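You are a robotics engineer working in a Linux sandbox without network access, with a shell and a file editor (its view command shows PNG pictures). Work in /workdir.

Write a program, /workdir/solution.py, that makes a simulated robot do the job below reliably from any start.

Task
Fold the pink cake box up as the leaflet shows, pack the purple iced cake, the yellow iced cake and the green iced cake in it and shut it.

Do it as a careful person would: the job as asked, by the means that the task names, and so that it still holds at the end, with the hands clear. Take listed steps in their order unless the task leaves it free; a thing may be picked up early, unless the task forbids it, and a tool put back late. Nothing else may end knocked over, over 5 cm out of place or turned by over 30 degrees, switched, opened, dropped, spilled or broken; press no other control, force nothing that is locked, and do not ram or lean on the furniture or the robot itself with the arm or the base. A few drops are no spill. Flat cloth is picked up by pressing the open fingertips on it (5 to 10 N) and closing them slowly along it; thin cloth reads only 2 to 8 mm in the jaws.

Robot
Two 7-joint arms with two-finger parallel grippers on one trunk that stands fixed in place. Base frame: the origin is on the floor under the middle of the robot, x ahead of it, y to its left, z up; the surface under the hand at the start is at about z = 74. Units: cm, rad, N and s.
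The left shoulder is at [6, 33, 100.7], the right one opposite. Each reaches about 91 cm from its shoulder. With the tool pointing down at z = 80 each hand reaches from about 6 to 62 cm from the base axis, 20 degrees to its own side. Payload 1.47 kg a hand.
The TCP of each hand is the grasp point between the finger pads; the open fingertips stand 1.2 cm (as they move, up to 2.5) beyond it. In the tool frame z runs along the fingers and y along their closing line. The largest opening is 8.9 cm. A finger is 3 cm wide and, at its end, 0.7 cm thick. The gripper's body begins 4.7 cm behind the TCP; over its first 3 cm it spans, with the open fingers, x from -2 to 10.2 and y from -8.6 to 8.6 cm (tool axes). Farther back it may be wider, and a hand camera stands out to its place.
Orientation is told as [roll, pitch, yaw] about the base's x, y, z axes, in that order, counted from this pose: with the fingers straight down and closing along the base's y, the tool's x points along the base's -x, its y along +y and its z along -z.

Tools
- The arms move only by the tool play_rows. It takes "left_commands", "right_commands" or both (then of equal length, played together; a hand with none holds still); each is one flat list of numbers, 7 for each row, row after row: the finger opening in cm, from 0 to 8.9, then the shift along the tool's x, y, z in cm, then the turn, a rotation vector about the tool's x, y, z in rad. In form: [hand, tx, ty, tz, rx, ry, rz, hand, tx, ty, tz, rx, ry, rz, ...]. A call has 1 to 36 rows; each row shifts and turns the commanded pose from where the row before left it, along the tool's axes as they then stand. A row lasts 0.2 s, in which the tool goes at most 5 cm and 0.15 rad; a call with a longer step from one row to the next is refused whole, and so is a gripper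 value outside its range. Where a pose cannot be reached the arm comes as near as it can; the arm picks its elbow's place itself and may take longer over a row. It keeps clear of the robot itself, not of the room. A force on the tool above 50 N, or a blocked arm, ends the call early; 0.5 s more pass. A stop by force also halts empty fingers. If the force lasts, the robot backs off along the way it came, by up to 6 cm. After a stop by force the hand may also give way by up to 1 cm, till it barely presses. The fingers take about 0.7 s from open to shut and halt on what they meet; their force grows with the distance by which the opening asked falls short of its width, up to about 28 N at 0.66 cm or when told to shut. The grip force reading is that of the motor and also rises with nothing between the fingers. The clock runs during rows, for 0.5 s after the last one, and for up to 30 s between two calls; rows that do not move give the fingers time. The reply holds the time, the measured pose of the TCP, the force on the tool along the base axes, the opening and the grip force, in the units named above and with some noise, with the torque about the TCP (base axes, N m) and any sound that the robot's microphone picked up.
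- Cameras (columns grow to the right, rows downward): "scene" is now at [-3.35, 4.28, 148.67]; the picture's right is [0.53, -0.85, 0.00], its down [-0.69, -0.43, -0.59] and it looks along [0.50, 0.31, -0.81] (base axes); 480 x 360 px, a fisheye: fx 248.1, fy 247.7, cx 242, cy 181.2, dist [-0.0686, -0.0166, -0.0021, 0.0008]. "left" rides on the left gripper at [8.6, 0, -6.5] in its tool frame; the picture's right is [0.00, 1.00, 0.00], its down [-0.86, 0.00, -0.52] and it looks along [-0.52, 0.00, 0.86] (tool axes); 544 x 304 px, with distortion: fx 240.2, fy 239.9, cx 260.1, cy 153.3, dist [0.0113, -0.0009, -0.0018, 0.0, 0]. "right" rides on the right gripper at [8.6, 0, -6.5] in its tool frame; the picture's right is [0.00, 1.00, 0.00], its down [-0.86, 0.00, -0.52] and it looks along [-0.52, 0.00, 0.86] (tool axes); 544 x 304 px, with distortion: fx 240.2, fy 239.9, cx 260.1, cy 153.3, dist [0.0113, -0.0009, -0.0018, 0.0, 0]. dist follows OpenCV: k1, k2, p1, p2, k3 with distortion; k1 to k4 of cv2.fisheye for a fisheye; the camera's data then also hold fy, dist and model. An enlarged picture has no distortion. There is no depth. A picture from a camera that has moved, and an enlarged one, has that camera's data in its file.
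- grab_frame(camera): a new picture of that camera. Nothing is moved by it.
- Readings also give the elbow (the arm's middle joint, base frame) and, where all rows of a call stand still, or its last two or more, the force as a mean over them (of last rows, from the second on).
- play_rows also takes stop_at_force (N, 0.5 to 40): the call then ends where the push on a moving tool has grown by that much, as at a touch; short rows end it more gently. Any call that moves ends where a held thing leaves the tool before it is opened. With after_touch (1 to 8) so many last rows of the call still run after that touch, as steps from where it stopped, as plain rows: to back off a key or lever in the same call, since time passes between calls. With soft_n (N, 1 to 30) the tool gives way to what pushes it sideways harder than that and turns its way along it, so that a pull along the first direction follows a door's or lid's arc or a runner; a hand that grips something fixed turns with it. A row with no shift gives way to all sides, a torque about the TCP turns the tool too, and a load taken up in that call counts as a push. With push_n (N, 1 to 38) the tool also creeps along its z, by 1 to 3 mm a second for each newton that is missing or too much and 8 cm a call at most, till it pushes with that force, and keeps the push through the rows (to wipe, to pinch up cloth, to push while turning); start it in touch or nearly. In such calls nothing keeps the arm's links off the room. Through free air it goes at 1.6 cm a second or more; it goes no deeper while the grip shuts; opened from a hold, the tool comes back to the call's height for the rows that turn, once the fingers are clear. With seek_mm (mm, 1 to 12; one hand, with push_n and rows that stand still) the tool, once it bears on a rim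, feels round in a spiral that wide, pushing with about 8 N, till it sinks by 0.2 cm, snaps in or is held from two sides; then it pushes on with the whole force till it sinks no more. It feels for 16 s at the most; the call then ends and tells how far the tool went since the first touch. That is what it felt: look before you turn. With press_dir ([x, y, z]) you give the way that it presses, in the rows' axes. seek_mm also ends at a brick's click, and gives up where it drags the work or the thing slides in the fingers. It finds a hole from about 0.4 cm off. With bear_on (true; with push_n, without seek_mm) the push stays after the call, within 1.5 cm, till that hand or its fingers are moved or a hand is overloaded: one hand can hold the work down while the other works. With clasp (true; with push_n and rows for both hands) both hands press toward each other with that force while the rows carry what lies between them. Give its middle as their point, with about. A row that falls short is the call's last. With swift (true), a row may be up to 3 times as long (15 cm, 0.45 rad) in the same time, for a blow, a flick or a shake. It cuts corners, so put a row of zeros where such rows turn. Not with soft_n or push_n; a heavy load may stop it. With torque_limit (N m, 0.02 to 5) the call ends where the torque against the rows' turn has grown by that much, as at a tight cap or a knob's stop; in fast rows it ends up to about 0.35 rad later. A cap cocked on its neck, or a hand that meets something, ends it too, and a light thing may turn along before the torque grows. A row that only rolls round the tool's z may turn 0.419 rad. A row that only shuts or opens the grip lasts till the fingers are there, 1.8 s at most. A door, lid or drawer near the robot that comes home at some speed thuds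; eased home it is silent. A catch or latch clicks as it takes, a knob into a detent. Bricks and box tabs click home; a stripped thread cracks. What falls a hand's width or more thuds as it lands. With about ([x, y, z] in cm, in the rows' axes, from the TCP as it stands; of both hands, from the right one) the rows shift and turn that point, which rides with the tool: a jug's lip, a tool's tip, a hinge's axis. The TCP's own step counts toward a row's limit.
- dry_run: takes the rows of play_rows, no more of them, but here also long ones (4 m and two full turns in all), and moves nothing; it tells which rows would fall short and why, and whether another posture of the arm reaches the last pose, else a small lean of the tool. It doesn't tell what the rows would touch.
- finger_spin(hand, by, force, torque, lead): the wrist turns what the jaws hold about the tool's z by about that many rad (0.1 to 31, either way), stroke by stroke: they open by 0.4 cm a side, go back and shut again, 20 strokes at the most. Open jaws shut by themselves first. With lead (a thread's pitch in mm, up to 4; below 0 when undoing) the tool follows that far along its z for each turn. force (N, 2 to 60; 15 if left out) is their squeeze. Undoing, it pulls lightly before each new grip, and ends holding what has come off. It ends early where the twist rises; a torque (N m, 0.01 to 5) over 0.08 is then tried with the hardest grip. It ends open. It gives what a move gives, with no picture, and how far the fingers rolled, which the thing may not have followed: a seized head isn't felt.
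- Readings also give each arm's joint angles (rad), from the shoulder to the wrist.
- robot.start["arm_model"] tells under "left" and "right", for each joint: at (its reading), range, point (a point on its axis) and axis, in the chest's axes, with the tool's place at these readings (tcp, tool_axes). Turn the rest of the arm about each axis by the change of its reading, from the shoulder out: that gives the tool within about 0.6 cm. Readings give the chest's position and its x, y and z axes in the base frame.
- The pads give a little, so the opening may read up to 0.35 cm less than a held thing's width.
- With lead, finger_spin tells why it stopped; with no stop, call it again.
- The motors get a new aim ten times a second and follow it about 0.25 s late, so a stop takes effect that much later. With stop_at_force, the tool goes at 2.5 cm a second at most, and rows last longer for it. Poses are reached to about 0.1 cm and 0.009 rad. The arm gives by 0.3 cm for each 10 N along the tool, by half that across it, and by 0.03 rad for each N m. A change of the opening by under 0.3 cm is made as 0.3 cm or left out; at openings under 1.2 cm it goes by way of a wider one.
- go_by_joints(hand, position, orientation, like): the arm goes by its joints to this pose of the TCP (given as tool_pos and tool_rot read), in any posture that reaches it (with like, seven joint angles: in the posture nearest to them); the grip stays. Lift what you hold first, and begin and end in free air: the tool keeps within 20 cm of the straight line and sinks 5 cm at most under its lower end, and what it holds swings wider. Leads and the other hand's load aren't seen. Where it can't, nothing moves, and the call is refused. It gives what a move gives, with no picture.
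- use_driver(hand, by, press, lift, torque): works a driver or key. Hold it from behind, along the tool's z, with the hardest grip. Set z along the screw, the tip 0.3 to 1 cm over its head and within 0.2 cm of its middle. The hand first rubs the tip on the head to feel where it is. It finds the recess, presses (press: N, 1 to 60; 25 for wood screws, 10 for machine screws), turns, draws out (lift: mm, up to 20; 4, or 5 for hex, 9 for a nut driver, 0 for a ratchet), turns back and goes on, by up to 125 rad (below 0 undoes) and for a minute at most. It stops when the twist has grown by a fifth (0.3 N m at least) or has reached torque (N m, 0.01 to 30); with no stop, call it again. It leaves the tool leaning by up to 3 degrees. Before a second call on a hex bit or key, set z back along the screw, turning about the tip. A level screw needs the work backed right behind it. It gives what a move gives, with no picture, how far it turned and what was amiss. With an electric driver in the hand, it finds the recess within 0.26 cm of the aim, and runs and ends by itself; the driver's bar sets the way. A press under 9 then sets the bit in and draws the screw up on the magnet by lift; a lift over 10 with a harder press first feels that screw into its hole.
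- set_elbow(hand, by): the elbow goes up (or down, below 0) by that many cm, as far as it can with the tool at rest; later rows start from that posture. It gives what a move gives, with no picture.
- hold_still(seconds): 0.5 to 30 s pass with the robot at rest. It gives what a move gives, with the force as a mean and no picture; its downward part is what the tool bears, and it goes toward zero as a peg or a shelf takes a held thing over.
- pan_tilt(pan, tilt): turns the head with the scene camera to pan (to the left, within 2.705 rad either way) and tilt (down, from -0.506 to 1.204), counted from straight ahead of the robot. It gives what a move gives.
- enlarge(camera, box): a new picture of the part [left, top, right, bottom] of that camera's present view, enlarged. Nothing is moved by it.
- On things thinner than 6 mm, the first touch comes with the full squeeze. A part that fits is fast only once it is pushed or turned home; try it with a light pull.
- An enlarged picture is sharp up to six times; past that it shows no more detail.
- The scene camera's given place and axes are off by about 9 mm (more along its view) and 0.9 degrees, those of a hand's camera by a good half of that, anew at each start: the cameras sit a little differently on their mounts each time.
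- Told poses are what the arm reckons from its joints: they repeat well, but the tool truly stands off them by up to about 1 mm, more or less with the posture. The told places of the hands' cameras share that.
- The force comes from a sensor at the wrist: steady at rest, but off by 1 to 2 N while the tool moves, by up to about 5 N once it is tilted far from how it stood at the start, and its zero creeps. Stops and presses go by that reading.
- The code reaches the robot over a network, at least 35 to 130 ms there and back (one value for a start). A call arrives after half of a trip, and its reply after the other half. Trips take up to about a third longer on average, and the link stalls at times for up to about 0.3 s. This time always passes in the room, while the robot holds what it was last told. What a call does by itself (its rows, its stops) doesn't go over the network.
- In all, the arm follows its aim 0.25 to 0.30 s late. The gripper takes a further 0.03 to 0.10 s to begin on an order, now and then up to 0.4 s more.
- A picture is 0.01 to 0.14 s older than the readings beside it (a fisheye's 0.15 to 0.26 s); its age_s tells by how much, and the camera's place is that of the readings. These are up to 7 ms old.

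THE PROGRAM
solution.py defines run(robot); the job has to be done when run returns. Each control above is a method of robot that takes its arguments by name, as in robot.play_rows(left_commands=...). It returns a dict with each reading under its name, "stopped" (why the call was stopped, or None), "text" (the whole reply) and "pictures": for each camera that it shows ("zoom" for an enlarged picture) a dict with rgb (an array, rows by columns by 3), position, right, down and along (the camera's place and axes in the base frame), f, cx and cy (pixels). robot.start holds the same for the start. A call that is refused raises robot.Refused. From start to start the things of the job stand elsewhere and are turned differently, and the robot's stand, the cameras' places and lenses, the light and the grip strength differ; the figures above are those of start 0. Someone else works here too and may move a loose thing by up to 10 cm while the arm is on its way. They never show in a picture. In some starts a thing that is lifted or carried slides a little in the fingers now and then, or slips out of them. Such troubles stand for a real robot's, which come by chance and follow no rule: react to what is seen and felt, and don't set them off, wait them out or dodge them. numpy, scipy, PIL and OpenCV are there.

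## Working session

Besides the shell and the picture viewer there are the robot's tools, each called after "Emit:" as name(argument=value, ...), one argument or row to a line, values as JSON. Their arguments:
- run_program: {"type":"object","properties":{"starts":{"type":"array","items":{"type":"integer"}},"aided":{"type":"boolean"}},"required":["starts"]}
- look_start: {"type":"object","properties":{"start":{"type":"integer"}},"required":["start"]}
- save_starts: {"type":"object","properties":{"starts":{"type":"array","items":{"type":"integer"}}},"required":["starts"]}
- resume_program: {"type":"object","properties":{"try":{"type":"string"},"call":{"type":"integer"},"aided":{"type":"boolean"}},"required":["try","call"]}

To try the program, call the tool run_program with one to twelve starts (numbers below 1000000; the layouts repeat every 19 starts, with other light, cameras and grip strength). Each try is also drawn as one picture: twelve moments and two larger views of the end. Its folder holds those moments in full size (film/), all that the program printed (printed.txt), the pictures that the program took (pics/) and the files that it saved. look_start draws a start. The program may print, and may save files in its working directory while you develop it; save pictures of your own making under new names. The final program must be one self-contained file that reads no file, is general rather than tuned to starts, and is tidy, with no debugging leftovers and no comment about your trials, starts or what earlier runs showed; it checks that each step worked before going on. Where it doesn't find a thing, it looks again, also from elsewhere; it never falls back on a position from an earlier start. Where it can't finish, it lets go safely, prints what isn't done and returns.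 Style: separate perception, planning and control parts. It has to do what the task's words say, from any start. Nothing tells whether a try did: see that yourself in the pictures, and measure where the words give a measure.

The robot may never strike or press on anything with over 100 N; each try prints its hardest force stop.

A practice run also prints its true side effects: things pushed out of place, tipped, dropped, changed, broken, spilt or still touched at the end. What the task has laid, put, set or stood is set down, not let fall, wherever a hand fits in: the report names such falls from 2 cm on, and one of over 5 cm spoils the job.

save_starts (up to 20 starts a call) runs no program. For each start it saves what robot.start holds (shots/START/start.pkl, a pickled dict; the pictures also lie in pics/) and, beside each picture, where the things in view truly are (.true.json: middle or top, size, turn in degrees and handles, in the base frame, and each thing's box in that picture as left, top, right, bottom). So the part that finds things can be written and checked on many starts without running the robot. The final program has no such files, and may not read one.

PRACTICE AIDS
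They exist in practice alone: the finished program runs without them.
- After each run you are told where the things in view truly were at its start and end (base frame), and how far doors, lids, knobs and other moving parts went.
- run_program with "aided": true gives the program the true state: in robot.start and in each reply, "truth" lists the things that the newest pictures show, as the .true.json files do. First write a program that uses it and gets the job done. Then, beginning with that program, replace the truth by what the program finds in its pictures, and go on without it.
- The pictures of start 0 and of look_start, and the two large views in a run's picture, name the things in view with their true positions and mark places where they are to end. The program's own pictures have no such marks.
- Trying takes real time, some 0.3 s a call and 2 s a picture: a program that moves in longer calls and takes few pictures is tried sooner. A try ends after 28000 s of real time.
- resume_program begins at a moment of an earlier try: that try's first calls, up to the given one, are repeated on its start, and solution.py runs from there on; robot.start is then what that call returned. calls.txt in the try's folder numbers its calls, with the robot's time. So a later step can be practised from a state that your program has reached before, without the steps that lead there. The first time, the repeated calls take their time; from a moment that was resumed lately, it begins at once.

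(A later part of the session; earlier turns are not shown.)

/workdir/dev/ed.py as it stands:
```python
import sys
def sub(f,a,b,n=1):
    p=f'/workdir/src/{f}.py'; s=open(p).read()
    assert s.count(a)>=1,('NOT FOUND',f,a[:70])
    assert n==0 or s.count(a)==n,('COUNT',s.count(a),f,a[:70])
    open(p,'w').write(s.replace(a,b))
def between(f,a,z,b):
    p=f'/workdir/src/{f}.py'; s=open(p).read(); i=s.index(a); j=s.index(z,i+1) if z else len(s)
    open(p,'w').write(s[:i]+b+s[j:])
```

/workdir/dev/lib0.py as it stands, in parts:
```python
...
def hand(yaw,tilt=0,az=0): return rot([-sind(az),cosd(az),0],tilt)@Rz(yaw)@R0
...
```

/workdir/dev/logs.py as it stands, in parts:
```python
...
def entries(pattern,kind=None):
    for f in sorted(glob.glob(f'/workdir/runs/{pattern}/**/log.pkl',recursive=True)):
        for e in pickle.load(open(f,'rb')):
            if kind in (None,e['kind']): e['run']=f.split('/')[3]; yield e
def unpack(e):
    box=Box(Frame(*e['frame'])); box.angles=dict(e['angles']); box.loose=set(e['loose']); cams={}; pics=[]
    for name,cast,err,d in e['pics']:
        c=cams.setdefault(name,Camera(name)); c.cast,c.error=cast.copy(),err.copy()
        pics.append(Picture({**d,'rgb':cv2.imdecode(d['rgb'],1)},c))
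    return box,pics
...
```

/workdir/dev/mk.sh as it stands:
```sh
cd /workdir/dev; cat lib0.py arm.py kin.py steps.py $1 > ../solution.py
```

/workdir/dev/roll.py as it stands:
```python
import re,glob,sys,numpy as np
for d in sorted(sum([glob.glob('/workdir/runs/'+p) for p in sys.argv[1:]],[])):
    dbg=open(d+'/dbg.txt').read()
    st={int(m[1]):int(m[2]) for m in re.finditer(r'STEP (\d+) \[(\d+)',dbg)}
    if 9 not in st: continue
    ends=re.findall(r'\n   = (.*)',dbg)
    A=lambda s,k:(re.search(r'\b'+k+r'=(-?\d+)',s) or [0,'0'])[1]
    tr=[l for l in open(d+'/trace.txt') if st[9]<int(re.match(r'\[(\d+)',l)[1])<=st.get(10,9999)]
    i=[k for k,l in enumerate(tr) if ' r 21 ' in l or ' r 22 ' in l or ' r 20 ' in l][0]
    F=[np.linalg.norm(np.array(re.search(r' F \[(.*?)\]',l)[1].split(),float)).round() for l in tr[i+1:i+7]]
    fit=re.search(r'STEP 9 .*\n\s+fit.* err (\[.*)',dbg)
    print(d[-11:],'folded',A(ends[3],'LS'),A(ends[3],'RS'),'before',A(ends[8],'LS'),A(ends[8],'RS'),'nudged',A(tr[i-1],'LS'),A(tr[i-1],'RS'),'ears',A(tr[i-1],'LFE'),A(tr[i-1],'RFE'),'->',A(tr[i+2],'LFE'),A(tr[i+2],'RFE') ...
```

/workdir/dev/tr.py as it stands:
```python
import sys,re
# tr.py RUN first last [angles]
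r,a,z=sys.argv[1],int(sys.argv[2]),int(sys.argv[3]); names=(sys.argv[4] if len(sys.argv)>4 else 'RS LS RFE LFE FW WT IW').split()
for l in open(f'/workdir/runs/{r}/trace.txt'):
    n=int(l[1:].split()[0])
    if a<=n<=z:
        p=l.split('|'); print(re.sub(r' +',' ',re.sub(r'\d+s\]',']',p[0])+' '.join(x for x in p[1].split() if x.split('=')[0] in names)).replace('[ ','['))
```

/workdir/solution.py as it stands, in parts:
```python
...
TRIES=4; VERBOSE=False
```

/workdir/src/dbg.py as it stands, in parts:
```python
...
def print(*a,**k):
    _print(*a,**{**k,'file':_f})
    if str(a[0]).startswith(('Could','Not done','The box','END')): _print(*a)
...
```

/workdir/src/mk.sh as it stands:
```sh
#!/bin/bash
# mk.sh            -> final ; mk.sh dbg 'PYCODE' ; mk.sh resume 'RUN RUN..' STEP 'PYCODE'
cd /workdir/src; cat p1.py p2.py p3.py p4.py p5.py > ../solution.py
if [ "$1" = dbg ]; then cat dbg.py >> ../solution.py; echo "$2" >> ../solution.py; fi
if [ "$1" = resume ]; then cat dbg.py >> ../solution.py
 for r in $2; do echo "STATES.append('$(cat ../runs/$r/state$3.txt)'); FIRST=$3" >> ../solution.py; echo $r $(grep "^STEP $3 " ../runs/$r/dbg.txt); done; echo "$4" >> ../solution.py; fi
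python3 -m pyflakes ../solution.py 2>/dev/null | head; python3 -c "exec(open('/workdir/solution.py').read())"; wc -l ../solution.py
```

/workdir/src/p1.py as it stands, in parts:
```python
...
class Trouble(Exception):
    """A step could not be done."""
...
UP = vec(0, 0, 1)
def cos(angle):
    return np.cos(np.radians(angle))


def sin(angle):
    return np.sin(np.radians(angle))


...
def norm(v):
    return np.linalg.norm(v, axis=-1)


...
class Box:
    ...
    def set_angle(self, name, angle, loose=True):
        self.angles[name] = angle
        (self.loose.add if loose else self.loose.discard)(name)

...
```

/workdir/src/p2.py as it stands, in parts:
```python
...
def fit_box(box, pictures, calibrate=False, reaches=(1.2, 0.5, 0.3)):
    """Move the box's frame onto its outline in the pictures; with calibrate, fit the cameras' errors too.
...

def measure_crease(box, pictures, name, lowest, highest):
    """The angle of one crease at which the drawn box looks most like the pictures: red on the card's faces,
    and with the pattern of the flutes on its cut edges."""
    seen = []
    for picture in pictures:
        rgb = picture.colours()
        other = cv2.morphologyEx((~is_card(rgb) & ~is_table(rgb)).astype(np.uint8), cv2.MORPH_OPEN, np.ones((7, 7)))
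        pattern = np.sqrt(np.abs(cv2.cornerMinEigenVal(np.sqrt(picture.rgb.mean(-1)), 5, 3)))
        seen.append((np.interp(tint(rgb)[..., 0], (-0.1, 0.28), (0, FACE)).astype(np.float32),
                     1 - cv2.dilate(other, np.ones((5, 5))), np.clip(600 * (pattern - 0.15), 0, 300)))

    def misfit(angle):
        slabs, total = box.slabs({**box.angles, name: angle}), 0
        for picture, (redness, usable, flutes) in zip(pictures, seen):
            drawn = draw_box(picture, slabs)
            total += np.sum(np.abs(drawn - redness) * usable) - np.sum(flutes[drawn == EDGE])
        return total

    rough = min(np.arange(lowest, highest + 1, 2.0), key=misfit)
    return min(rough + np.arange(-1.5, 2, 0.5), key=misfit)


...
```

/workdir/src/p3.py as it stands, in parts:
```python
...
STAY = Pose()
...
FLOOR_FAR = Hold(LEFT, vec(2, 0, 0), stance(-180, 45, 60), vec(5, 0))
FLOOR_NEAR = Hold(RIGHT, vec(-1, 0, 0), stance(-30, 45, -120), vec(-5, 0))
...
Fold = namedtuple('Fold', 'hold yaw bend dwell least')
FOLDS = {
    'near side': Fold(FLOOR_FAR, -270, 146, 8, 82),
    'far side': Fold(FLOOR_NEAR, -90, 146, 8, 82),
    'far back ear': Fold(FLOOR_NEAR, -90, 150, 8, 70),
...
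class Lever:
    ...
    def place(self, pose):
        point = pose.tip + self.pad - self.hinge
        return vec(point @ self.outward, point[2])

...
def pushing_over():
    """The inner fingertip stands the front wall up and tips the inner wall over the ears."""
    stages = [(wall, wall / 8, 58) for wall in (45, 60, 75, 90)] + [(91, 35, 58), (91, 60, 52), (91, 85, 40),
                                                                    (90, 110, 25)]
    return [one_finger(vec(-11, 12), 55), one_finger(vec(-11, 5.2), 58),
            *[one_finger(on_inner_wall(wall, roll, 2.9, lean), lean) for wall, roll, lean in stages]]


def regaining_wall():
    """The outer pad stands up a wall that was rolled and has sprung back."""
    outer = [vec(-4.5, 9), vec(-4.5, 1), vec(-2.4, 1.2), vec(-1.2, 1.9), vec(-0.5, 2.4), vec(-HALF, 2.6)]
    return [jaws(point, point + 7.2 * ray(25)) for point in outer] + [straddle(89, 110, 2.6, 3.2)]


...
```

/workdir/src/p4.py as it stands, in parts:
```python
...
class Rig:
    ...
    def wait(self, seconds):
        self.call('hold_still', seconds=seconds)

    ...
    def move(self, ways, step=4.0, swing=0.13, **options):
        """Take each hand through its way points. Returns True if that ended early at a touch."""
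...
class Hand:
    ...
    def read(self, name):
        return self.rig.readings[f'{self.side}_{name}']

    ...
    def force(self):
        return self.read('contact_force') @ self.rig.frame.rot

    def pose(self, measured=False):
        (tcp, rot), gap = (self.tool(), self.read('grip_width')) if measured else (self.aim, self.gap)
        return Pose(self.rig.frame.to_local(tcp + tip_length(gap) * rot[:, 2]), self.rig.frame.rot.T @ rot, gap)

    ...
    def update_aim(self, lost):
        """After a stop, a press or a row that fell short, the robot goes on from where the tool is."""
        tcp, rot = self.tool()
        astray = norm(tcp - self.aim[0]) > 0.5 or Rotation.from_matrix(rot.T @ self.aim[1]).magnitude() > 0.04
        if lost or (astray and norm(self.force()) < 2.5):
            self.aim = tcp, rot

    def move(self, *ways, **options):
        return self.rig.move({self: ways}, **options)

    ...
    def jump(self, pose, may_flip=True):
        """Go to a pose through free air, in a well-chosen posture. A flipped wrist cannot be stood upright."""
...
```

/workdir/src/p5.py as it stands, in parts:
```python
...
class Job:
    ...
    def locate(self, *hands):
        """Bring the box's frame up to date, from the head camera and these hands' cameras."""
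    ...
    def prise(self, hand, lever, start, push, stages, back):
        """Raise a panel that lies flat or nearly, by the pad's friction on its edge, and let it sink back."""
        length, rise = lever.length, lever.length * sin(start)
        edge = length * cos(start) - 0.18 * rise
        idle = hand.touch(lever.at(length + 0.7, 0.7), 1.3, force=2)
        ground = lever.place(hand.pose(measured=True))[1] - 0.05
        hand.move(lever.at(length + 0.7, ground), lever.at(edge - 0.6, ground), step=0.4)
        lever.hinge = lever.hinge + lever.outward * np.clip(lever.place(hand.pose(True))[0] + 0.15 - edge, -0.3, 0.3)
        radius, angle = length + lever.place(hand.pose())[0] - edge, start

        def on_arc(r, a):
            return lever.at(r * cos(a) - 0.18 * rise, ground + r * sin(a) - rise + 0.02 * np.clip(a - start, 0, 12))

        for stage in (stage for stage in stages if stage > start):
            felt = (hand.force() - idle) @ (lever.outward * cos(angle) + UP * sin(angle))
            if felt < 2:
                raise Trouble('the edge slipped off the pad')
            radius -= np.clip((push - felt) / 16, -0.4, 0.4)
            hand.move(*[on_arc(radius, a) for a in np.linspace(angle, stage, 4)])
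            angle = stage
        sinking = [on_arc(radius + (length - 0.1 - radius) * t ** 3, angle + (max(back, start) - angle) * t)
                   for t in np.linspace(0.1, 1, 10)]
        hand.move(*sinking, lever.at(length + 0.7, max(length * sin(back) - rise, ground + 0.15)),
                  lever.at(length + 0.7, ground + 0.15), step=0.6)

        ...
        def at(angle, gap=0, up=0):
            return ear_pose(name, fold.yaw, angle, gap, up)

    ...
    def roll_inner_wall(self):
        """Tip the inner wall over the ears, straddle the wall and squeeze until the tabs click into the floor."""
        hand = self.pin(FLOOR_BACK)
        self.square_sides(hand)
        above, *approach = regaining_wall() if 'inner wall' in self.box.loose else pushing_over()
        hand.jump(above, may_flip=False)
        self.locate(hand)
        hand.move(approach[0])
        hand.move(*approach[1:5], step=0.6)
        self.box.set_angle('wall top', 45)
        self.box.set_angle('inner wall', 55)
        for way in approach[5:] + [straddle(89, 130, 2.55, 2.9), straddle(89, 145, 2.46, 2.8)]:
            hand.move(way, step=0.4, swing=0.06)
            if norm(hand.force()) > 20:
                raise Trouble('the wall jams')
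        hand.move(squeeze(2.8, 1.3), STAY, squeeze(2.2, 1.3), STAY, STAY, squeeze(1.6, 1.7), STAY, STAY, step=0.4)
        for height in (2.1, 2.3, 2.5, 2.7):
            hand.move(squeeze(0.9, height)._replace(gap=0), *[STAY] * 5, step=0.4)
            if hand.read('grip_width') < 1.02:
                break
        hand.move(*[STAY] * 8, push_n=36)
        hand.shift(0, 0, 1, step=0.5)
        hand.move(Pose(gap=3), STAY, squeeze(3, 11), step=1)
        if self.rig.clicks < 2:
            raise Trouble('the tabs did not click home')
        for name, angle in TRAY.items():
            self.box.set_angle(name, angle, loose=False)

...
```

```bash
cd /workdir && cat > /tmp/e6.py <<'EOF'
exec(open('/workdir/dev/ed.py').read())
between('p2','def measure_crease(','    seen = []','''def shape_misfit(box, pictures):
    """A function that tells how unlike the pictures the box looks with some of its angles changed. It should be
    red on the card's faces, and have the pattern of the flutes on its cut edges."""
''')
sub('p2','''    def misfit(angle):
        slabs, total = box.slabs({**box.angles, name: angle}), 0''','''    def misfit(changes):
        slabs, total = box.slabs({**box.angles, **changes}), 0''')
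sub('p2','''    rough = min(np.arange(lowest, highest + 1, 2.0), key=misfit)
    return min(rough + np.arange(-1.5, 2, 0.5), key=misfit)
''','''    return misfit


def measure_crease(box, pictures, name, lowest, highest):
    misfit = shape_misfit(box, pictures)
    rough = min(np.arange(lowest, highest + 1, 2.0), key=lambda angle: misfit({name: angle}))
    return min(rough + np.arange(-1.5, 2, 0.5), key=lambda angle: misfit({name: angle}))


def is_rolled(box, pictures):
    """Whether the inner wall hangs over inward rather than standing up from the front wall."""
    shapes = [{'front wall': wall, 'wall top': top, 'inner wall': inner} for wall in (40, 46, 52, 58, 90)
              for top, inner in ((5, 0), (20, 0), (38, 2), (42, 35), (45, 58), (55, 75), (81, 98))]
    return min(shapes, key=shape_misfit(box, pictures))['inner wall'] > 20
''')
sub('p5','''        above, *approach = regaining_wall() if 'inner wall' in self.box.loose else pushing_over()
''','''        above, *approach = pushing_over()
        if 'inner wall' in self.box.loose:
            hand.jump(regaining_wall()[0], may_flip=False)
            if is_rolled(self.box, self.locate(hand)):
                above, *approach = regaining_wall()
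''')
sub('p5','''            if norm(hand.force()) > 20:
                raise Trouble('the wall jams')''','''            if norm(hand.force()) > 27:
                raise Trouble('the wall jams')''')
sub('p3',"Fold(FLOOR_FAR, -270, 146, 8, 82)","Fold(FLOOR_FAR, -270, 151, 8, 84)")
sub('p3',"Fold(FLOOR_NEAR, -90, 146, 8, 82)","Fold(FLOOR_NEAR, -90, 148, 8, 84)")
between('p5',"        hand.move(lever.at(length + 0.7, ground), lever.at(edge - 0.6","        radius, angle =",'''
        def felt(a):
            return (hand.force() - idle) @ (lever.outward * cos(a) + UP * sin(a))

        hand.move(lever.at(length + 0.7, ground), lever.at(edge - 0.6, ground), step=0.4)
        hand.move(lever.at(edge - 0.6 - np.clip((push - 2 - felt(start)) / 16, 0, 0.5), ground), step=0.4)
        lever.hinge = lever.hinge + lever.outward * np.clip(lever.place(hand.pose(True))[0] + 0.15 - edge, -0.4, 0.4)
''')
sub('p5','''            felt = (hand.force() - idle) @ (lever.outward * cos(angle) + UP * sin(angle))
            if felt < 2:''','''            if felt(angle) < 2:''')
sub('p5',"radius -= np.clip((push - felt) / 16, -0.4, 0.4)","radius -= np.clip((push - felt(angle)) / 16, -0.4, 0.4)")
EOF
python3 /tmp/e6.py; cat > /tmp/c3.py <<'EOF'
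exec(open('/workdir/dev/logs.py').read())
import re
for run in ('062_start31','058_start17','057_start0','058_start10','062_start32'):
    dbg=open(f'/workdir/runs/{run}/dbg.txt').read(); st={int(m[1]):int(m[2]) for m in re.finditer(r'STEP (\d+) \[(\d+)',dbg)}
    for e in entries(run,'fit'):
        if st[9]<e['n']<=st.get(10,9999) and len(e['pics'])==2:
            box,ps=unpack(e); fit_box(box,ps); t=e['truth']; print(run[-2:],e['n'],int(is_rolled(box,ps)),round(t['wall top']['now']+t['inner wall']['now']),end=' | ')
EOF
python3 /tmp/c3.py; sed -n '/def prise/,/def reach_for/p' src/p5.py; grep -n "^39[5-9]\|^40[0-1]" runs/062_start31/calls.txt
```

```text
31 390 0 7 | 31 428 0 43 | 31 469 0 34 | 31 510 0 34 | 17 349 0 7 | 17 394 1 102 | 17 434 1 103 | 17 475 1 104 | t0 334 0 3 | t0 379 1 179 | 10 347 0 15 | 10 392 1 179 | 32 326 0 3 |     def prise(self, hand, lever, start, push, stages, back):
        """Raise a panel that lies flat or nearly, by the pad's friction on its edge, and let it sink back."""
        length, rise = lever.length, lever.length * sin(start)
        edge = length * cos(start) - 0.18 * rise
        idle = hand.touch(lever.at(length + 0.7, 0.7), 1.3, force=2)
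        ground = lever.place(hand.pose(measured=True))[1] - 0.05

        def felt(a):
            return (hand.force() - idle) @ (lever.outward * cos(a) + UP * sin(a))

        hand.move(lever.at(length + 0.7, ground), lever.at(edge - 0.6, ground), step=0.4)
        hand.move(lever.at(edge - 0.6 - np.clip((push - 2 - felt(start)) / 16, 0, 0.5), ground), step=0.4)
        lever.hinge = lever.hinge + lever.outward * np.clip(lever.place(hand.pose(True))[0] + 0.15 - edge, -0.4, 0.4)
        radius, angle = length + lever.place(hand.pose())[0] - edge, start

        def on_arc(r, a):
            return lever.at(r * cos(a) - 0.18 * rise, ground + r * sin(a) - rise + 0.02 * np.clip(a - start, 0, 12))

        for stage in (stage for stage in stages if stage > start):
            if felt(angle) < 2:
                raise Trouble('the edge slipped off the pad')
            radius -= np.clip((push - felt(angle)) / 16, -0.4, 0.4)
            hand.move(*[on_arc(radius, a) for a in np.linspace(angle, stage, 4)])
            angle = stage
        sinking = [on_arc(radius + (length - 0.1 - radius) * t ** 3, angle + (max(back, start) - angle) * t)
                   for t in np.linspace(0.1, 1, 10)]
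        hand.move(*sinking, lever.at(length + 0.7, max(length * sin(back) - rise, ground + 0.15)),
                  lever.at(length + 0.7, ground + 0.15), step=0.6)

    def reach_for(self, hand, lever, name):
395:395 656.9 s play_rows
396:396 658.5 s play_rows
397:397 659.6 s play_rows
398:398 661.4 s play_rows
399:399 662.6 s play_rows
400:400 664.6 s play_rows
401:401 665.8 s play_rows
```

```bash
cd /workdir && cat > /tmp/x2.py <<'EOF'
def ex(job):
    job.rig.wait(0.5); job.hold=None
    for h in job.rig.hands.values(): h.update_aim(True); h.gap=h.read('grip_width'); h.strain=np.zeros(3)
    job.box.set_angle('wall top',45); job.box.set_angle('inner wall',55)
    job.run()
EXTRA=ex; TRIES=3; LAST=10; VERBOSE=False
EOF
src/mk.sh resume '062_start31' 9 "$(cat /tmp/x2.py)"
```

```text
062_start31 STEP 9 [376 619s] roll the inner wall over the ears real 687 cpu 40
1787 ../solution.py
```

Emit:
resume_program(
  try="062_start31",
  call=401,
  aided=true,
)

```text
start 31: the program ran to its end; ended at 822 s after 95 calls; force stops 0; side effects: cake box is still touched; picture: runs/063_start31/film.png
truly, at the start (base frame, cm): pink cake box middle [42.9, 19.6, 74.1], turned -128.0 degrees; purple iced cake middle [32.0, 46.2, 75.2], turned 37.0 degrees; pink cake box inside top [43.0, 19.4, 74.3], turned -128.0 degrees; yellow iced cake middle [50.1, 37.5, 75.2], turned -14.0 degrees; green iced cake middle [33.0, -1.6, 75.2], turned 155.0 degrees; pink cake box right back ear middle [43.0, 5.7, 74.1], turned to 0.0 degrees (shut 90.0, open 0.0); pink cake box inner wall middle [32.1, 28.1, 74.1], turned to 0.0 degrees (shut 90.0, open 0.0); pink cake box right lid wing middle [50.4, 1.1, 74.1], turned to 0.0 degrees (shut 90.0, open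 0.0); pink cake box left front ear middle [42.5, 33.6, 74.1], turned to -0.0 degrees (shut 90.0, open 0.0); pink cake box wall top middle [34.0, 26.6, 74.1], turned to -0.0 degrees (shut 90.0, open 0.0); pink cake box back wall middle [49.8, 14.1, 74.1], turned to -0.0 degrees (shut 90.0, open 0.0); pink cake box lid middle [56.3, 8.9, 74.1], turned to -0.0 degrees (shut 90.0, open 0.0); pink cake box front wall middle [35.9, 25.0, 74.1], turned to -0.0 degrees (shut 90.0, open 0.0); pink cake box right side middle [36.1, 11.1, 74.1], turned to 0.0 degrees (shut 90.0, open 0.0); pink cake box lid flap middle [62.4, 4.0, 74.1], turned to 0.0 degrees (shut 90.0, open 0.0); pink cake box left side middle [49.6, 28.0, 74.1], turned to 0.0 degrees (shut 90.0, open 0.0)
truly, at the end (base frame, cm): pink cake box middle [41.4, 8.0, 74.1], turned -3.0 degrees; purple iced cake middle [32.0, 46.2, 75.2], turned 37.0 degrees; pink cake box inside top [41.4, 8.1, 74.3], turned -3.0 degrees; green iced cake middle [32.3, -14.6, 75.2], turned 156.0 degrees; pink cake box back wall middle [41.9, 16.8, 74.2], turned to 0.7 degrees (shut 90.0, open 0.0); pink cake box right back ear middle [47.9, 14.1, 76.2], turned to 85.5 degrees (shut 90.0, open 0.0); pink cake box left back ear middle [35.6, 15.0, 76.3], turned to 81.5 degrees (shut 90.0, open 0.0); pink cake box wall top middle [41.0, 1.6, 78.5], turned to 81.9 degrees (shut 90.0, open 0.0); pink cake box inner wall middle [41.0, 2.0, 76.4], turned to 97.1 degrees (shut 90.0, open 0.0); pink cake box right side middle [50.0, 7.5, 76.3], turned to 91.2 degrees (shut 90.0, open 0.0); pink cake box front wall middle [41.0, 1.3, 76.3], turned to 89.4 degrees (shut 90.0, open 0.0); pink cake box left side middle [32.8, 8.5, 76.3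], turned to 90.2 degrees (shut 90.0, open 0.0); pink cake box left front ear middle [35.1, 2.0, 76.3], turned to 89.6 degrees (shut 90.0, open 0.0); pink cake box right front ear middle [46.9, 1.3, 76.2], turned to 89.6 degrees (shut 90.0, open 0.0); pink cake box lid middle [42.4, 25.1, 74.2], turned to -0.1 degrees (shut 90.0, open 0.0); pink cake box right lid wing middle [52.2, 24.8, 74.2], turned to 0.0 degrees (shut 90.0, open 0.0)
truly, parts that move: pink cake box right back ear turns from 90 (shut) to 0 (open) degrees: 0 at the start, -40 to 144.9 on the way, 85.5 at the end; pink cake box inner wall turns from 90 (shut) to 0 (open) degrees: 0 at the start, 0 to 109.4 on the way, 97.1 at the end; pink cake box right lid wing turns from 90 (shut) to 0 (open) degrees: 0 at the start, 0 to 0.1 on the way, 0 at the end; pink cake box left front ear turns from 90 (shut) to 0 (open) degrees: -0 at the start, -27.9 to 152.4 on the way, 89.6 at the end; pink cake box wall top turns from 90 (shut) to 0 (open) degrees: -0 at the start, -0.1 to 98.4 on the way, 81.9 at the end; pink cake box back wall turns from 90 (shut) to 0 (open) degrees: -0 at the start, -0 to 2.5 on the way, 0.7 at the end; pink cake box lid turns from 90 (shut) to 0 (open) degrees: -0 at the start, -0.2 to -0 on the way, -0.1 at the end; pink cake box front wall turns from 90 (shut) to 0 (open) degrees: -0 at the start, -0 to 91.3 on the way, 89.4 at the end
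Could not roll the inner wall over the ears: the tabs did not click home
The box is folded, packed and shut.
END [471 822s] real 164
```

```bash
cd /workdir && python3 dev/d.py '063_start31' 9 9 full | cut -c1-150; python3 dev/tr.py 063_start31 403 424 RS LS RFE LFE FW WT IW | cut -c1-150 | tail -16; python3 dev/tr.py 063_start31 460 471 | cut -c1-150
```

```text
##### 063_start31
STEP 9 [377 667s] roll the inner wall over the ears
   fit [384 672s] lrs 0.91/125 at [41.45 8.03 73.99] -3.8 err [-0.05 0.13] -1.8
   hold [390 685s] [-1.83 0.38 30.1 ] [-0.74 0.15 0. ]
   fit [404 710s] rs 0.94/106 at [41.48 8. 73.99] -3.8 err [-0.02 0.1 ] -1.8
   fit [409 715s] rs 0.75/107 at [41.47 8.01 73.99] -3.9 err [-0.03 0.11] -1.9
   STOP [416 730s] stopped in row 7 (right hand): the held thing left the tool
   FORCE [424 745s] right [-14.7, -13.9, 34.9]
   SHORT [426 751s] right [-0.06 0.02 -1.67] 0.014 [1.119, 0.251, -0.339, 2.075, 0.106, 0.831, 0.801]
   Could not roll the inner wall over the ears: the tabs did not click home
   SHORT [429 756s] left [-0.69 0.2 -1.5 ] 0.02 [0.236, 0.175, 0.073, 2.496, 1.192, 0.679, -0.803]
   fit [437 762s] lrs 0.92/125 at [41.32 8.02 73.99] -4.9 err [-0.08 0.12] -1.9
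   fit [437 762s] lrs 0.93/127 at [41.32 8.02 73.99] -4.9 err [-0.08 0.12] -1.9
   hold [443 775s] [-0.7 -1.16 29.5 ] [-0.67 0.13 0. ]
   fit [457 798s] rs 1.00/113 at [41.34 7.97 73.99] -5.1 err [-0.06 0.07] -2.1
   fit [461 801s] rs 1.00/113 at [41.34 7.98 73.99] -5.1 err [-0.06 0.08] -2.1
   [464 807s] heard: click, click
   FORCE [469 816s] right [-17.1, -17.5, 35.0]
   SHORT [471 822s] right [ 0.03 -0.04 -1.8 ] 0.024 [1.045, 0.237, -0.262, 2.093, 0.093, 0.812, 0.836]
   = RS=91 LS=90 RFE=90 LFE=90 RBE=86 LBE=82 FW=89 WT=82 IW=97 BW=1
   The box is folded, packed and shut.
   END [471 822s] real 164
[405 ] r 2 [-0.04 -7.83 10.58] d [-0.02 0.03 0.05] g 4.37 0.1 F [-0.68 -0.35 -0.1 ] RS=89
[410 ] r 2 [0.04 -18.8 3.35] d [0.04 0.02 0.01] g 4.37 0.0 F [-0.56 -0.54 0.2 ] RS=89
[411 ] r 21 [0.01 -7.47 6.13] d [0.01 0.04 0. ] g 4.37 0.0 F [-0.53 -1.04 0.2 ] RS=88
[412 ] r 5 [0.02 -5.98 5.63] d [0.02 -0.15 0.07] g 4.41 0.0 F [0.2 -2.99 1.2 ] RS=88
[413 ] r 4 [0.02 -5.51 4.71] d [0.02 -0.54 0.06] g 4.56 3.5 F [-2.62 -10.1 4.8 ] RS=88
[414 ] r 4 [0.04 -5.44 3.78] d [0.04 -0.67 0.19] g 4.71 8.5 F [-3.81 -13.19 7.7 ] RS=88
[415 ] r 5 [0.06 -5.57 3.12] d [0.06 -0.34 0.45] g 4.64 4.1 F [-3.93 -9.99 10.2 ] RS=89
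[416 ] r 7 [0.09 -5.28 3. ] d [0.09 0. 0.29] g 3.19 2.3 F [0.58 -1.16 0.3 ] RS=90
[417 ] r 1 [0.08 -5.29 2.98] d [0.08 -0.01 0.27] g 3.19 2.8 F [-0.7 -2.95 5.5 ] RS=90
[418 ] r 3 [0.07 -5.67 2.79] d [0.07 -0.09 0.35] g 2.77 5.6 F [-2.29 -6.07 8.9 ] RS=90
[419 ] r 11 [0.07 -5.89 1.61] d [0.07 0.09 -0.09] g 2.13 14.3 F [2.71 -0.02 -3. ] RS=90
[420 ] r 7 [-0.09 -6.07 1.75] d [-0.09 0.26 -0.35] g 1.94 21.4 F [1.84 3.93 -6. ] RS=90
[421 ] r 6 [-0.11 -6.1 1.89] d [-0.11 0.23 -0.41] g 1.79 18.7 F [1.09 3.18 -6.9 ] RS=90
[422 ] r 6 [-0.13 -6.19 2.07] d [-0.13 0.14 -0.43] g 1.6 27.9 F [0.66 2.05 -6.3 ] RS=90
[423 ] r 6 [-0.15 -6.32 2.26] d [-0.15 0.02 -0.44] g 1.29 24.7 F [0.93 2.47 -7.2 ] RS=90
[424 ] r 8 [-0.09 -6.35 1.67] d [-0.09 -0.01 -1.03] g 1.25 23.8 F [-13.72 -14.87 34.9 ] RS=90
[462 ] r 3 [-0.05 -7.84 2.54] d [-0.05 0.05 0.02] g 7.14 0.0 F [-0.64 -0.66 -0.1 ] RS=92 LS=91 RFE=90 LFE=90 FW=90 WT=79 IW=100
[463 ] r 10 [-0.01 -3.61 4.05] d [-0.01 -0.09 -0.07] g 7.26 1.3 F [-0.51 -3.26 -1.1 ] RS=92 LS=91 RFE=90 LFE=90 FW=90 WT=79 IW=100
[464 ] r 5 [-0.01 -4.98 3.14] d [-0.01 -0.06 -0. ] g 3.95 1.4 F [-1.38 -3.64 -0.3 ] RS=91 LS=90 RFE=90 LFE=90 FW=90 WT=80 IW=99
[465 ] r 4 [-0.01 -5.35 2.74] d [-0.01 -0.06 0.03] g 3.12 1.8 F [-1.35 -4.03 0.7 ] RS=91 LS=90 RFE=90 LFE=90 FW=91 WT=80 IW=99
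[466 ] r 3 [0. -5.79 2.55] d [0. -0.21 0.11] g 2.58 3.7 F [-2.31 -6.83 3.7 ] RS=91 LS=90 RFE=90 LFE=90 FW=91 WT=80 IW=99
[467 ] r 11 [0.03 -6.11 1.52] d [0.03 -0.13 -0.18] g 1.67 2.3 F [0.98 -4.23 -2.5 ] RS=91 LS=90 RFE=90 LFE=90 FW=90 WT=81 IW=98
[468 ] r 7 [-0.06 -6.39 1.76] d [-0.06 -0.06 -0.34] g 0.99 27.4 F [-0.28 -2.53 -8.5 ] RS=91 LS=90 RFE=90 LFE=90 FW=90 WT=82 IW=99
[469 ] r 8 [-0.03 -6.38 1.54] d [-0.03 -0.04 -0.56] g 0.99 28.0 F [-15.49 -18.94 35. ] RS=91 LS=90 RFE=90 LFE=90 FW=91 WT=82 IW=99
[470 ] r 3 [-0.02 -6.38 1.54] d [0.01 -0. -1.06] g 0.95 28.0 F [-9.09 -10.74 14.1 ] RS=91 LS=90 RFE=90 LFE=90 FW=90 WT=82 IW=99
[471 ] r 12 [0.04 -5.3 9.21] d [0.04 -0.01 -1.79] g 3.04 0.0 F [-0.45 -0.54 0.2 ] RS=91 LS=90 RFE=90 LFE=90 FW=89 WT=82 IW=97
```

```bash
cd /workdir && for r in runs/062_* runs/058_*; do n=$(grep "heard" $r/dbg.txt | grep click | sed 's/.*\[\([0-9]*\) .*heard: /\1:/' | tr -d ' ' | paste -s); p=$(awk '$3=="r" && $4==8 && /RFE=(9|8|1)/ && /WT=[5-9][0-9]/ && !/LW/' $r/trace.txt | sed 's/^\[\([0-9]*\) .* g \([0-9.]*\) \([0-9.]*\) F \(\[[^]]*\]\).*/\1 g\2 \3 \4/' | tr -s ' ' | head -2 | paste -s); echo ${r:5} $n push $p; done | cut -c1-160; grep -h "heard" runs/062_*/dbg.txt | grep -v click | sed 's/.*heard//' | sort | uniq -c
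```

```text
062_start10 360:click,click push 360 g0.97 24.2 [-11.09 -10.81 31. ] 376 g0.0 21.3 [ 0.1 -0.2 1.6]
062_start17 373:click,click push 373 g0.96 19.1 [ -8.96 -16.44 32.8 ] 389 g0.0 22.1 [ 1.15 -1.48 1.7 ]
062_start26 383:click,click push 383 g0.95 27.5 [ -8.87 -10.89 29.6 ] 399 g0.0 20.5 [-0.13 1.3 1.2 ]
062_start27 339:click,click push 339 g0.91 20.5 [-5.2 -8.79 25.5 ] 355 g0.0 20.5 [-1.18 -1.5 2.3 ]
062_start30 411:click,click push 411 g0.96 23.4 [ -6.67 -10.76 28.9 ] 427 g0.0 22.1 [1.2 0.49 1.3 ]
062_start31 push
062_start32 338:click,click push 338 g0.96 28.1 [ -9.84 -10.84 31.8 ] 354 g0.0 20.5 [1.41 1.3 0.3 ]
062_start33 361:click,click push 361 g0.96 26.2 [ -9.33 -12.94 27.3 ] 377 g0.0 21.1 [-0.23 0.28 1.2 ]
062_start34 360:click,click push 360 g0.96 23.6 [-11.05 -10.18 28.6 ] 376 g0.0 20.9 [1.24 0.9 1.9 ]
062_start37 359:click,click push 359 g0.96 22.3 [-13.08 -14.77 32.6 ] 375 g0.0 23.0 [ 0.93 2.37 -1.5 ]
058_start10 396:click,click push 360 g0.94 27.6 [-12.2 -10.99 28.1 ] 400 g0.97 28.9 [-14.15 -11.21 29.6 ]
058_start11 381:click,click push 381 g0.95 23.5 [-9.5 -9.31 27.2 ] 397 g0.0 22.2 [ 0.11 -0.2 1.1 ]
058_start13 339:click,click push 339 g0.96 23.8 [-11.37 -12.7 25.5 ] 355 g0.0 20.4 [-0.05 -0.51 1. ]
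058_start14 336:click,click push 336 g0.94 20.4 [ -7.59 -12.31 22.1 ] 352 g0.0 16.7 [-0.36 -0.53 1.7 ]
058_start15 386:click,click push 386 g0.97 26.0 [-14.65 -12.78 27. ] 402 g0.0 23.1 [-0.01 0.1 0.4 ]
058_start17 push 361 g0.96 27.1 [-16.07 -12.23 27.9 ] 402 g0.96 25.2 [-13.75 -12.53 26.4 ]
058_start18 381:click,click push 381 g0.96 22.6 [-9.53 -7.91 26.2 ] 397 g0.0 23.4 [ 0.32 -0.28 -0.1 ]
058_start5 377:click,click push 377 g0.95 22.1 [-7.88 -9.36 22.9 ] 393 g0.0 22.6 [0.17 0.61 0.5 ]
058_start7 377:click,click push 377 g0.95 22.2 [-12.19 -12.42 27.8 ] 393 g0.0 22.0 [0.48 0.52 1.5 ]
058_start8 377:click,click push 377 g0.95 26.6 [-15.16 -10.34 27.7 ] 393 g0.0 22.8 [0.78 0.44 1.4 ]
```

```bash
cd /workdir && cat > /tmp/e7.py <<'EOF'
exec(open('/workdir/dev/ed.py').read())
sub('p5','''        hand.move(*[STAY] * 8, push_n=36)
''','''        for force in (27, 36):
            if self.rig.clicks < 2:
                hand.move(*[STAY] * 8, push_n=force)
''')
EOF
python3 /tmp/e7.py; src/mk.sh dbg 'TRIES=4; VERBOSE=False'
```

```text
1783 ../solution.py
```

Emit:
run_program(
  starts=[19,20,21,22,23,24,25,28,35,31],
  aided=true,
)

```text
start 19: the program ran to its end; ended at 1172 s after 680 calls; force stops 0; side effects: none; picture: runs/064_start19/film.png
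truly, at the start (base frame, cm): pink cake box middle [50.2, 24.1, 74.1], turned -59.0 degrees; purple iced cake middle [42.5, 46.2, 75.2], turned 139.0 degrees; pink cake box inside top [50.4, 24.2, 74.3], turned -59.0 degrees; yellow iced cake middle [53.6, 49.2, 75.2], turned 144.0 degrees; green iced cake middle [64.0, 7.0, 75.2], turned 148.0 degrees; pink cake box right front ear middle [47.9, 10.2, 74.1], turned to -0.0 degrees (shut 90.0, open 0.0); pink cake box right side middle [55.7, 14.8, 74.1], turned to 0.0 degrees (shut 90.0, open 0.0); pink cake box inner wall middle [38.4, 17.1, 74.1], turned to 0.0 degrees (shut 90.0, open 0.0); pink cake box wall top middle [40.5, 18.4, 74.1], turned to -0.0 degrees (shut 90.0, open 0.0); pink cake box front wall middle [42.6, 19.6, 74.1], turned to -0.0 degrees (shut 90.0, open 0.0); pink cake box left back ear middle [52.3, 37.9, 74.1], turned to 0.0 degrees (shut 90.0, open 0.0); pink cake box right back ear middle [63.2, 19.3, 74.1], turned to 0.0 degrees (shut 90.0, open 0.0); pink cake box left side middle [44.7, 33.4, 74.1], turned to 0.0 degrees (shut 90.0, open 0.0); pink cake box left lid wing middle [60.2, 41.4, 74.1], turned to 0.0 degrees (shut 90.0, open 0.0); pink cake box left front ear middle [36.9, 28.8, 74.1], turned to -0.0 degrees (shut 90.0, open 0.0); pink cake box back wall middle [57.8, 28.6, 74.1], turned to -0.0 degrees (shut 90.0, open 0.0)
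truly, at the end (base frame, cm): pink cake box middle [50.0, 13.2, 74.1], turned -9.0 degrees; pink cake box inside top [50.1, 13.3, 74.3], turned -9.0 degrees; yellow iced cake middle [50.7, 13.7, 75.5], turned -106.0 degrees; pink cake box wall top middle [49.0, 6.9, 78.5], turned to 81.1 degrees (shut 90.0, open 0.0); napkin middle [63.0, -24.4, 75.9], its own corners [[61.6, -27.1, 74.0], [52.5, -22.7, 74.1], [61.8, -15.9, 74.6], [75.9, -31.5, 74.1]], 24% lying open; pink cake box front wall middle [49.0, 6.6, 76.3], turned to 89.4 degrees (shut 90.0, open 0.0); pink cake box inner wall middle [49.1, 7.3, 76.4], turned to 97.9 degrees (shut 90.0, open 0.0); pink cake box lid flap middle [49.2, 7.7, 76.6], turned to 85.8 degrees (shut 90.0, open 0.0); pink cake box right front ear middle [54.9, 6.0, 76.3], turned to 89.6 degrees (shut 90.0, open 0.0); pink cake box left front ear middle [43.2, 7.8, 76.3], turned to 89.6 degrees (shut 90.0, open 0.0); pink cake box back wall middle [51.1, 19.8, 76.3], turned to 87.1 degrees (shut 90.0, open 0.0); pink cake box lid middle [50.1, 13.9, 78.4], turned to 93.7 degrees (shut 90.0, open 0.0); pink cake box right back ear middle [57.1, 18.5, 76.3], turned to 89.4 degrees (shut 90.0, open 0.0); pink cake box left lid wing middle [42.0, 14.9, 76.8], turned to 91.1 degrees (shut 90.0, open 0.0); pink cake box right side middle [58.6, 11.8, 76.3], turned to 90.3 degrees (shut 90.0, open 0.0); pink cake box right lid wing middle [58.1, 12.3, 76.8], turned to 94.0 degrees (shut 90.0, open 0.0)
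truly, parts that move: pink cake box right front ear turns from 90 (shut) to 0 (open) degrees: -0 at the start, -69.8 to 148.3 on the way, 89.6 at the end; pink cake box right side turns from 90 (shut) to 0 (open) degrees: 0 at the start, -0.1 to 157.9 on the way, 90.3 at the end; pink cake box inner wall turns from 90 (shut) to 0 (open) degrees: 0 at the start, 0 to 109.1 on the way, 97.9 at the end; pink cake box wall top turns from 90 (shut) to 0 (open) degrees: -0 at the start, -0.1 to 98.7 on the way, 81.1 at the end; pink cake box front wall turns from 90 (shut) to 0 (open) degrees: -0 at the start, -0 to 90.7 on the way, 89.4 at the end; pink cake box left back ear turns from 90 (shut) to 0 (open) degrees: 0 at the start, -72 to 144.1 on the way, 89.4 at the end; pink cake box right back ear turns from 90 (shut) to 0 (open) degrees: 0 at the start, -69.8 to 142.4 on the way, 89.4 at the end; pink cake box left side turns from 90 (shut) to 0 (open) degrees: 0 at the start, 0 to 158.6 on the way, 90.8 at the end
Could not pack the yellow cake: stopped in row 5 (left hand): the held thing left the tool; the commanded pose is now the measured one
The box is folded, packed and shut.
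END [680 1172s] real 1470

start 20: the program ran to its end; ended at 1092 s after 648 calls; force stops 0; side effects: none; picture: runs/064_start20/film.png
truly, at the start (base frame, cm): pink cake box middle [60.1, 19.2, 74.1], turned 96.0 degrees; purple iced cake middle [52.6, 49.0, 75.2], turned -54.0 degrees; pink cake box inside top [60.0, 19.2, 74.3], turned 96.0 degrees; yellow iced cake middle [58.7, 38.4, 75.2], turned -39.0 degrees; green iced cake middle [46.0, -1.4, 75.2], turned -129.0 degrees; pink cake box left back ear middle [52.5, 7.6, 74.1], turned to 0.0 degrees (shut 90.0, open 0.0); pink cake box left side middle [61.2, 8.4, 74.1], turned to 0.0 degrees (shut 90.0, open 0.0); pink cake box left lid wing middle [43.8, 7.7, 74.1], turned to 0.0 degrees (shut 90.0, open 0.0); pink cake box left front ear middle [70.2, 9.3, 74.1], turned to -0.0 degrees (shut 90.0, open 0.0); napkin middle [63.0, -24.4, 75.9], its own corners [[61.6, -27.1, 74.0], [52.5, -22.7, 74.1], [61.8, -15.9, 74.6], [75.9, -31.5, 74.1]], 24% lying open; pink cake box back wall middle [51.3, 18.3, 74.1], turned to -0.0 degrees (shut 90.0, open 0.0); pink cake box lid middle [43.1, 17.5, 74.1], turned to -0.0 degrees (shut 90.0, open 0.0); pink cake box front wall middle [68.9, 20.0, 74.1], turned to -0.0 degrees (shut 90.0, open 0.0); pink cake box wall top middle [71.4, 20.3, 74.1], turned to -0.0 degrees (shut 90.0, open 0.0); pink cake box inner wall middle [73.8, 20.5, 74.1], turned to 0.0 degrees (shut 90.0, open 0.0); pink cake box lid flap middle [35.3, 16.7, 74.1], turned to 0.0 degrees (shut 90.0, open 0.0)
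truly, at the end (base frame, cm): pink cake box middle [50.8, 11.8, 74.1], turned 2.0 degrees; purple iced cake middle [46.0, 12.1, 75.5], turned -89.0 degrees; pink cake box inside top [50.8, 11.9, 74.3], turned 2.0 degrees; yellow iced cake middle [50.7, 12.3, 75.5], turned -87.0 degrees; green iced cake middle [55.6, 12.4, 75.5], turned -90.0 degrees; napkin middle [63.0, -24.4, 75.9], its own corners [[61.6, -27.1, 74.0], [52.5, -22.7, 74.1], [61.8, -15.9, 74.6], [75.9, -31.5, 74.1]], 24% lying open; pink cake box wall top middle [51.0, 5.4, 78.5], turned to 81.3 degrees (shut 90.0, open 0.0); pink cake box left front ear middle [45.1, 5.2, 76.3], turned to 89.6 degrees (shut 90.0, open 0.0); pink cake box front wall middle [51.0, 5.1, 76.3], turned to 89.4 degrees (shut 90.0, open 0.0); pink cake box inner wall middle [51.0, 5.8, 76.4], turned to 97.6 degrees (shut 90.0, open 0.0); pink cake box lid flap middle [51.0, 6.3, 76.2], turned to 84.4 degrees (shut 90.0, open 0.0); pink cake box back wall middle [50.6, 18.5, 76.3], turned to 87.2 degrees (shut 90.0, open 0.0); pink cake box right front ear middle [56.9, 5.6, 76.3], turned to 89.6 degrees (shut 90.0, open 0.0); pink cake box left back ear middle [44.4, 17.9, 76.3], turned to 89.4 degrees (shut 90.0, open 0.0); pink cake box right back ear middle [56.8, 18.3, 76.2], turned to 89.4 degrees (shut 90.0, open 0.0); pink cake box lid middle [50.8, 12.5, 78.2], turned to 95.1 degrees (shut 90.0, open 0.0)
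truly, parts that move: pink cake box left back ear turns from 90 (shut) to 0 (open) degrees: 0 at the start, -71.2 to 143.9 on the way, 89.4 at the end; pink cake box left side turns from 90 (shut) to 0 (open) degrees: 0 at the start, -0.1 to 158.3 on the way, 90.6 at the end; pink cake box left lid wing turns from 90 (shut) to 0 (open) degrees: 0 at the start, 0 to 153.5 on the way, 90.8 at the end; pink cake box left front ear turns from 90 (shut) to 0 (open) degrees: -0 at the start, -71.2 to 148.9 on the way, 89.6 at the end; pink cake box back wall turns from 90 (shut) to 0 (open) degrees: -0 at the start, -0.3 to 90.6 on the way, 87.2 at the end; pink cake box lid turns from 90 (shut) to 0 (open) degrees: -0 at the start, -0.2 to 95.1 on the way, 95.1 at the end; pink cake box front wall turns from 90 (shut) to 0 (open) degrees: -0 at the start, -0 to 90.6 on the way, 89.4 at the end; pink cake box wall top turns from 90 (shut) to 0 (open) degrees: -0 at the start, -0.1 to 99.1 on the way, 81.3 at the end
The box is folded, packed and shut.
END [648 1092s] real 1380

start 21: the program ran to its end; ended at 1120 s after 647 calls; force stops 0; side effects: none; picture: runs/064_start21/film.png
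truly, at the start (base frame, cm): pink cake box middle [42.5, 16.7, 74.1], turned -82.0 degrees; purple iced cake middle [38.0, 40.0, 75.2], turned -63.0 degrees; pink cake box inside top [42.6, 16.7, 74.3], turned -82.0 degrees; yellow iced cake middle [56.7, 38.7, 75.2], turned -8.0 degrees; green iced cake middle [40.4, -4.2, 75.2], turned 41.0 degrees; pink cake box right back ear middle [52.6, 7.2, 74.1], turned to 0.0 degrees (shut 90.0, open 0.0); pink cake box right side middle [43.9, 6.0, 74.1], turned to 0.0 degrees (shut 90.0, open 0.0); pink cake box left front ear middle [32.1, 26.2, 74.1], turned to -0.0 degrees (shut 90.0, open 0.0); pink cake box right lid wing middle [61.0, 9.3, 74.1], turned to 0.0 degrees (shut 90.0, open 0.0); pink cake box left side middle [41.0, 27.4, 74.1], turned to 0.0 degrees (shut 90.0, open 0.0); pink cake box back wall middle [51.2, 17.9, 74.1], turned to -0.0 degrees (shut 90.0, open 0.0); pink cake box right front ear middle [34.9, 4.8, 74.1], turned to -0.0 degrees (shut 90.0, open 0.0); pink cake box lid middle [59.4, 19.0, 74.1], turned to -0.0 degrees (shut 90.0, open 0.0); pink cake box wall top middle [31.3, 15.2, 74.1], turned to -0.0 degrees (shut 90.0, open 0.0); pink cake box front wall middle [33.7, 15.5, 74.1], turned to -0.0 degrees (shut 90.0, open 0.0); pink cake box inner wall middle [28.8, 14.9, 74.1], turned to -0.0 degrees (shut 90.0, open 0.0)
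truly, at the end (base frame, cm): pink cake box middle [47.4, 2.1, 74.1], turned -2.0 degrees; purple iced cake middle [42.4, 2.8, 75.5], turned -93.0 degrees; pink cake box inside top [47.5, 2.2, 74.3], turned -2.0 degrees; yellow iced cake middle [47.4, 2.6, 75.5], turned 88.0 degrees; green iced cake middle [52.2, 2.4, 75.5], turned 88.0 degrees; napkin middle [58.0, -34.4, 75.9], its own corners [[56.6, -37.1, 74.0], [47.5, -32.7, 74.1], [56.8, -25.9, 74.6], [70.9, -41.5, 74.1]], 24% lying open; pink cake box wall top middle [47.2, -4.3, 78.5], turned to 81.1 degrees (shut 90.0, open 0.0); pink cake box front wall middle [47.2, -4.6, 76.3], turned to 89.4 degrees (shut 90.0, open 0.0); pink cake box inner wall middle [47.2, -3.9, 76.4], turned to 97.8 degrees (shut 90.0, open 0.0); pink cake box lid flap middle [47.2, -3.5, 76.6], turned to 85.9 degrees (shut 90.0, open 0.0); pink cake box right front ear middle [53.1, -4.5, 76.2], turned to 89.6 degrees (shut 90.0, open 0.0); pink cake box back wall middle [47.7, 8.8, 76.3], turned to 87.1 degrees (shut 90.0, open 0.0); pink cake box left back ear middle [41.5, 8.7, 76.3], turned to 89.4 degrees (shut 90.0, open 0.0); pink cake box right back ear middle [53.9, 8.1, 76.2], turned to 89.4 degrees (shut 90.0, open 0.0); pink cake box lid middle [47.5, 2.8, 78.4], turned to 93.6 degrees (shut 90.0, open 0.0); pink cake box left side middle [38.8, 2.4, 76.3], turned to 90.5 degrees (shut 90.0, open 0.0)
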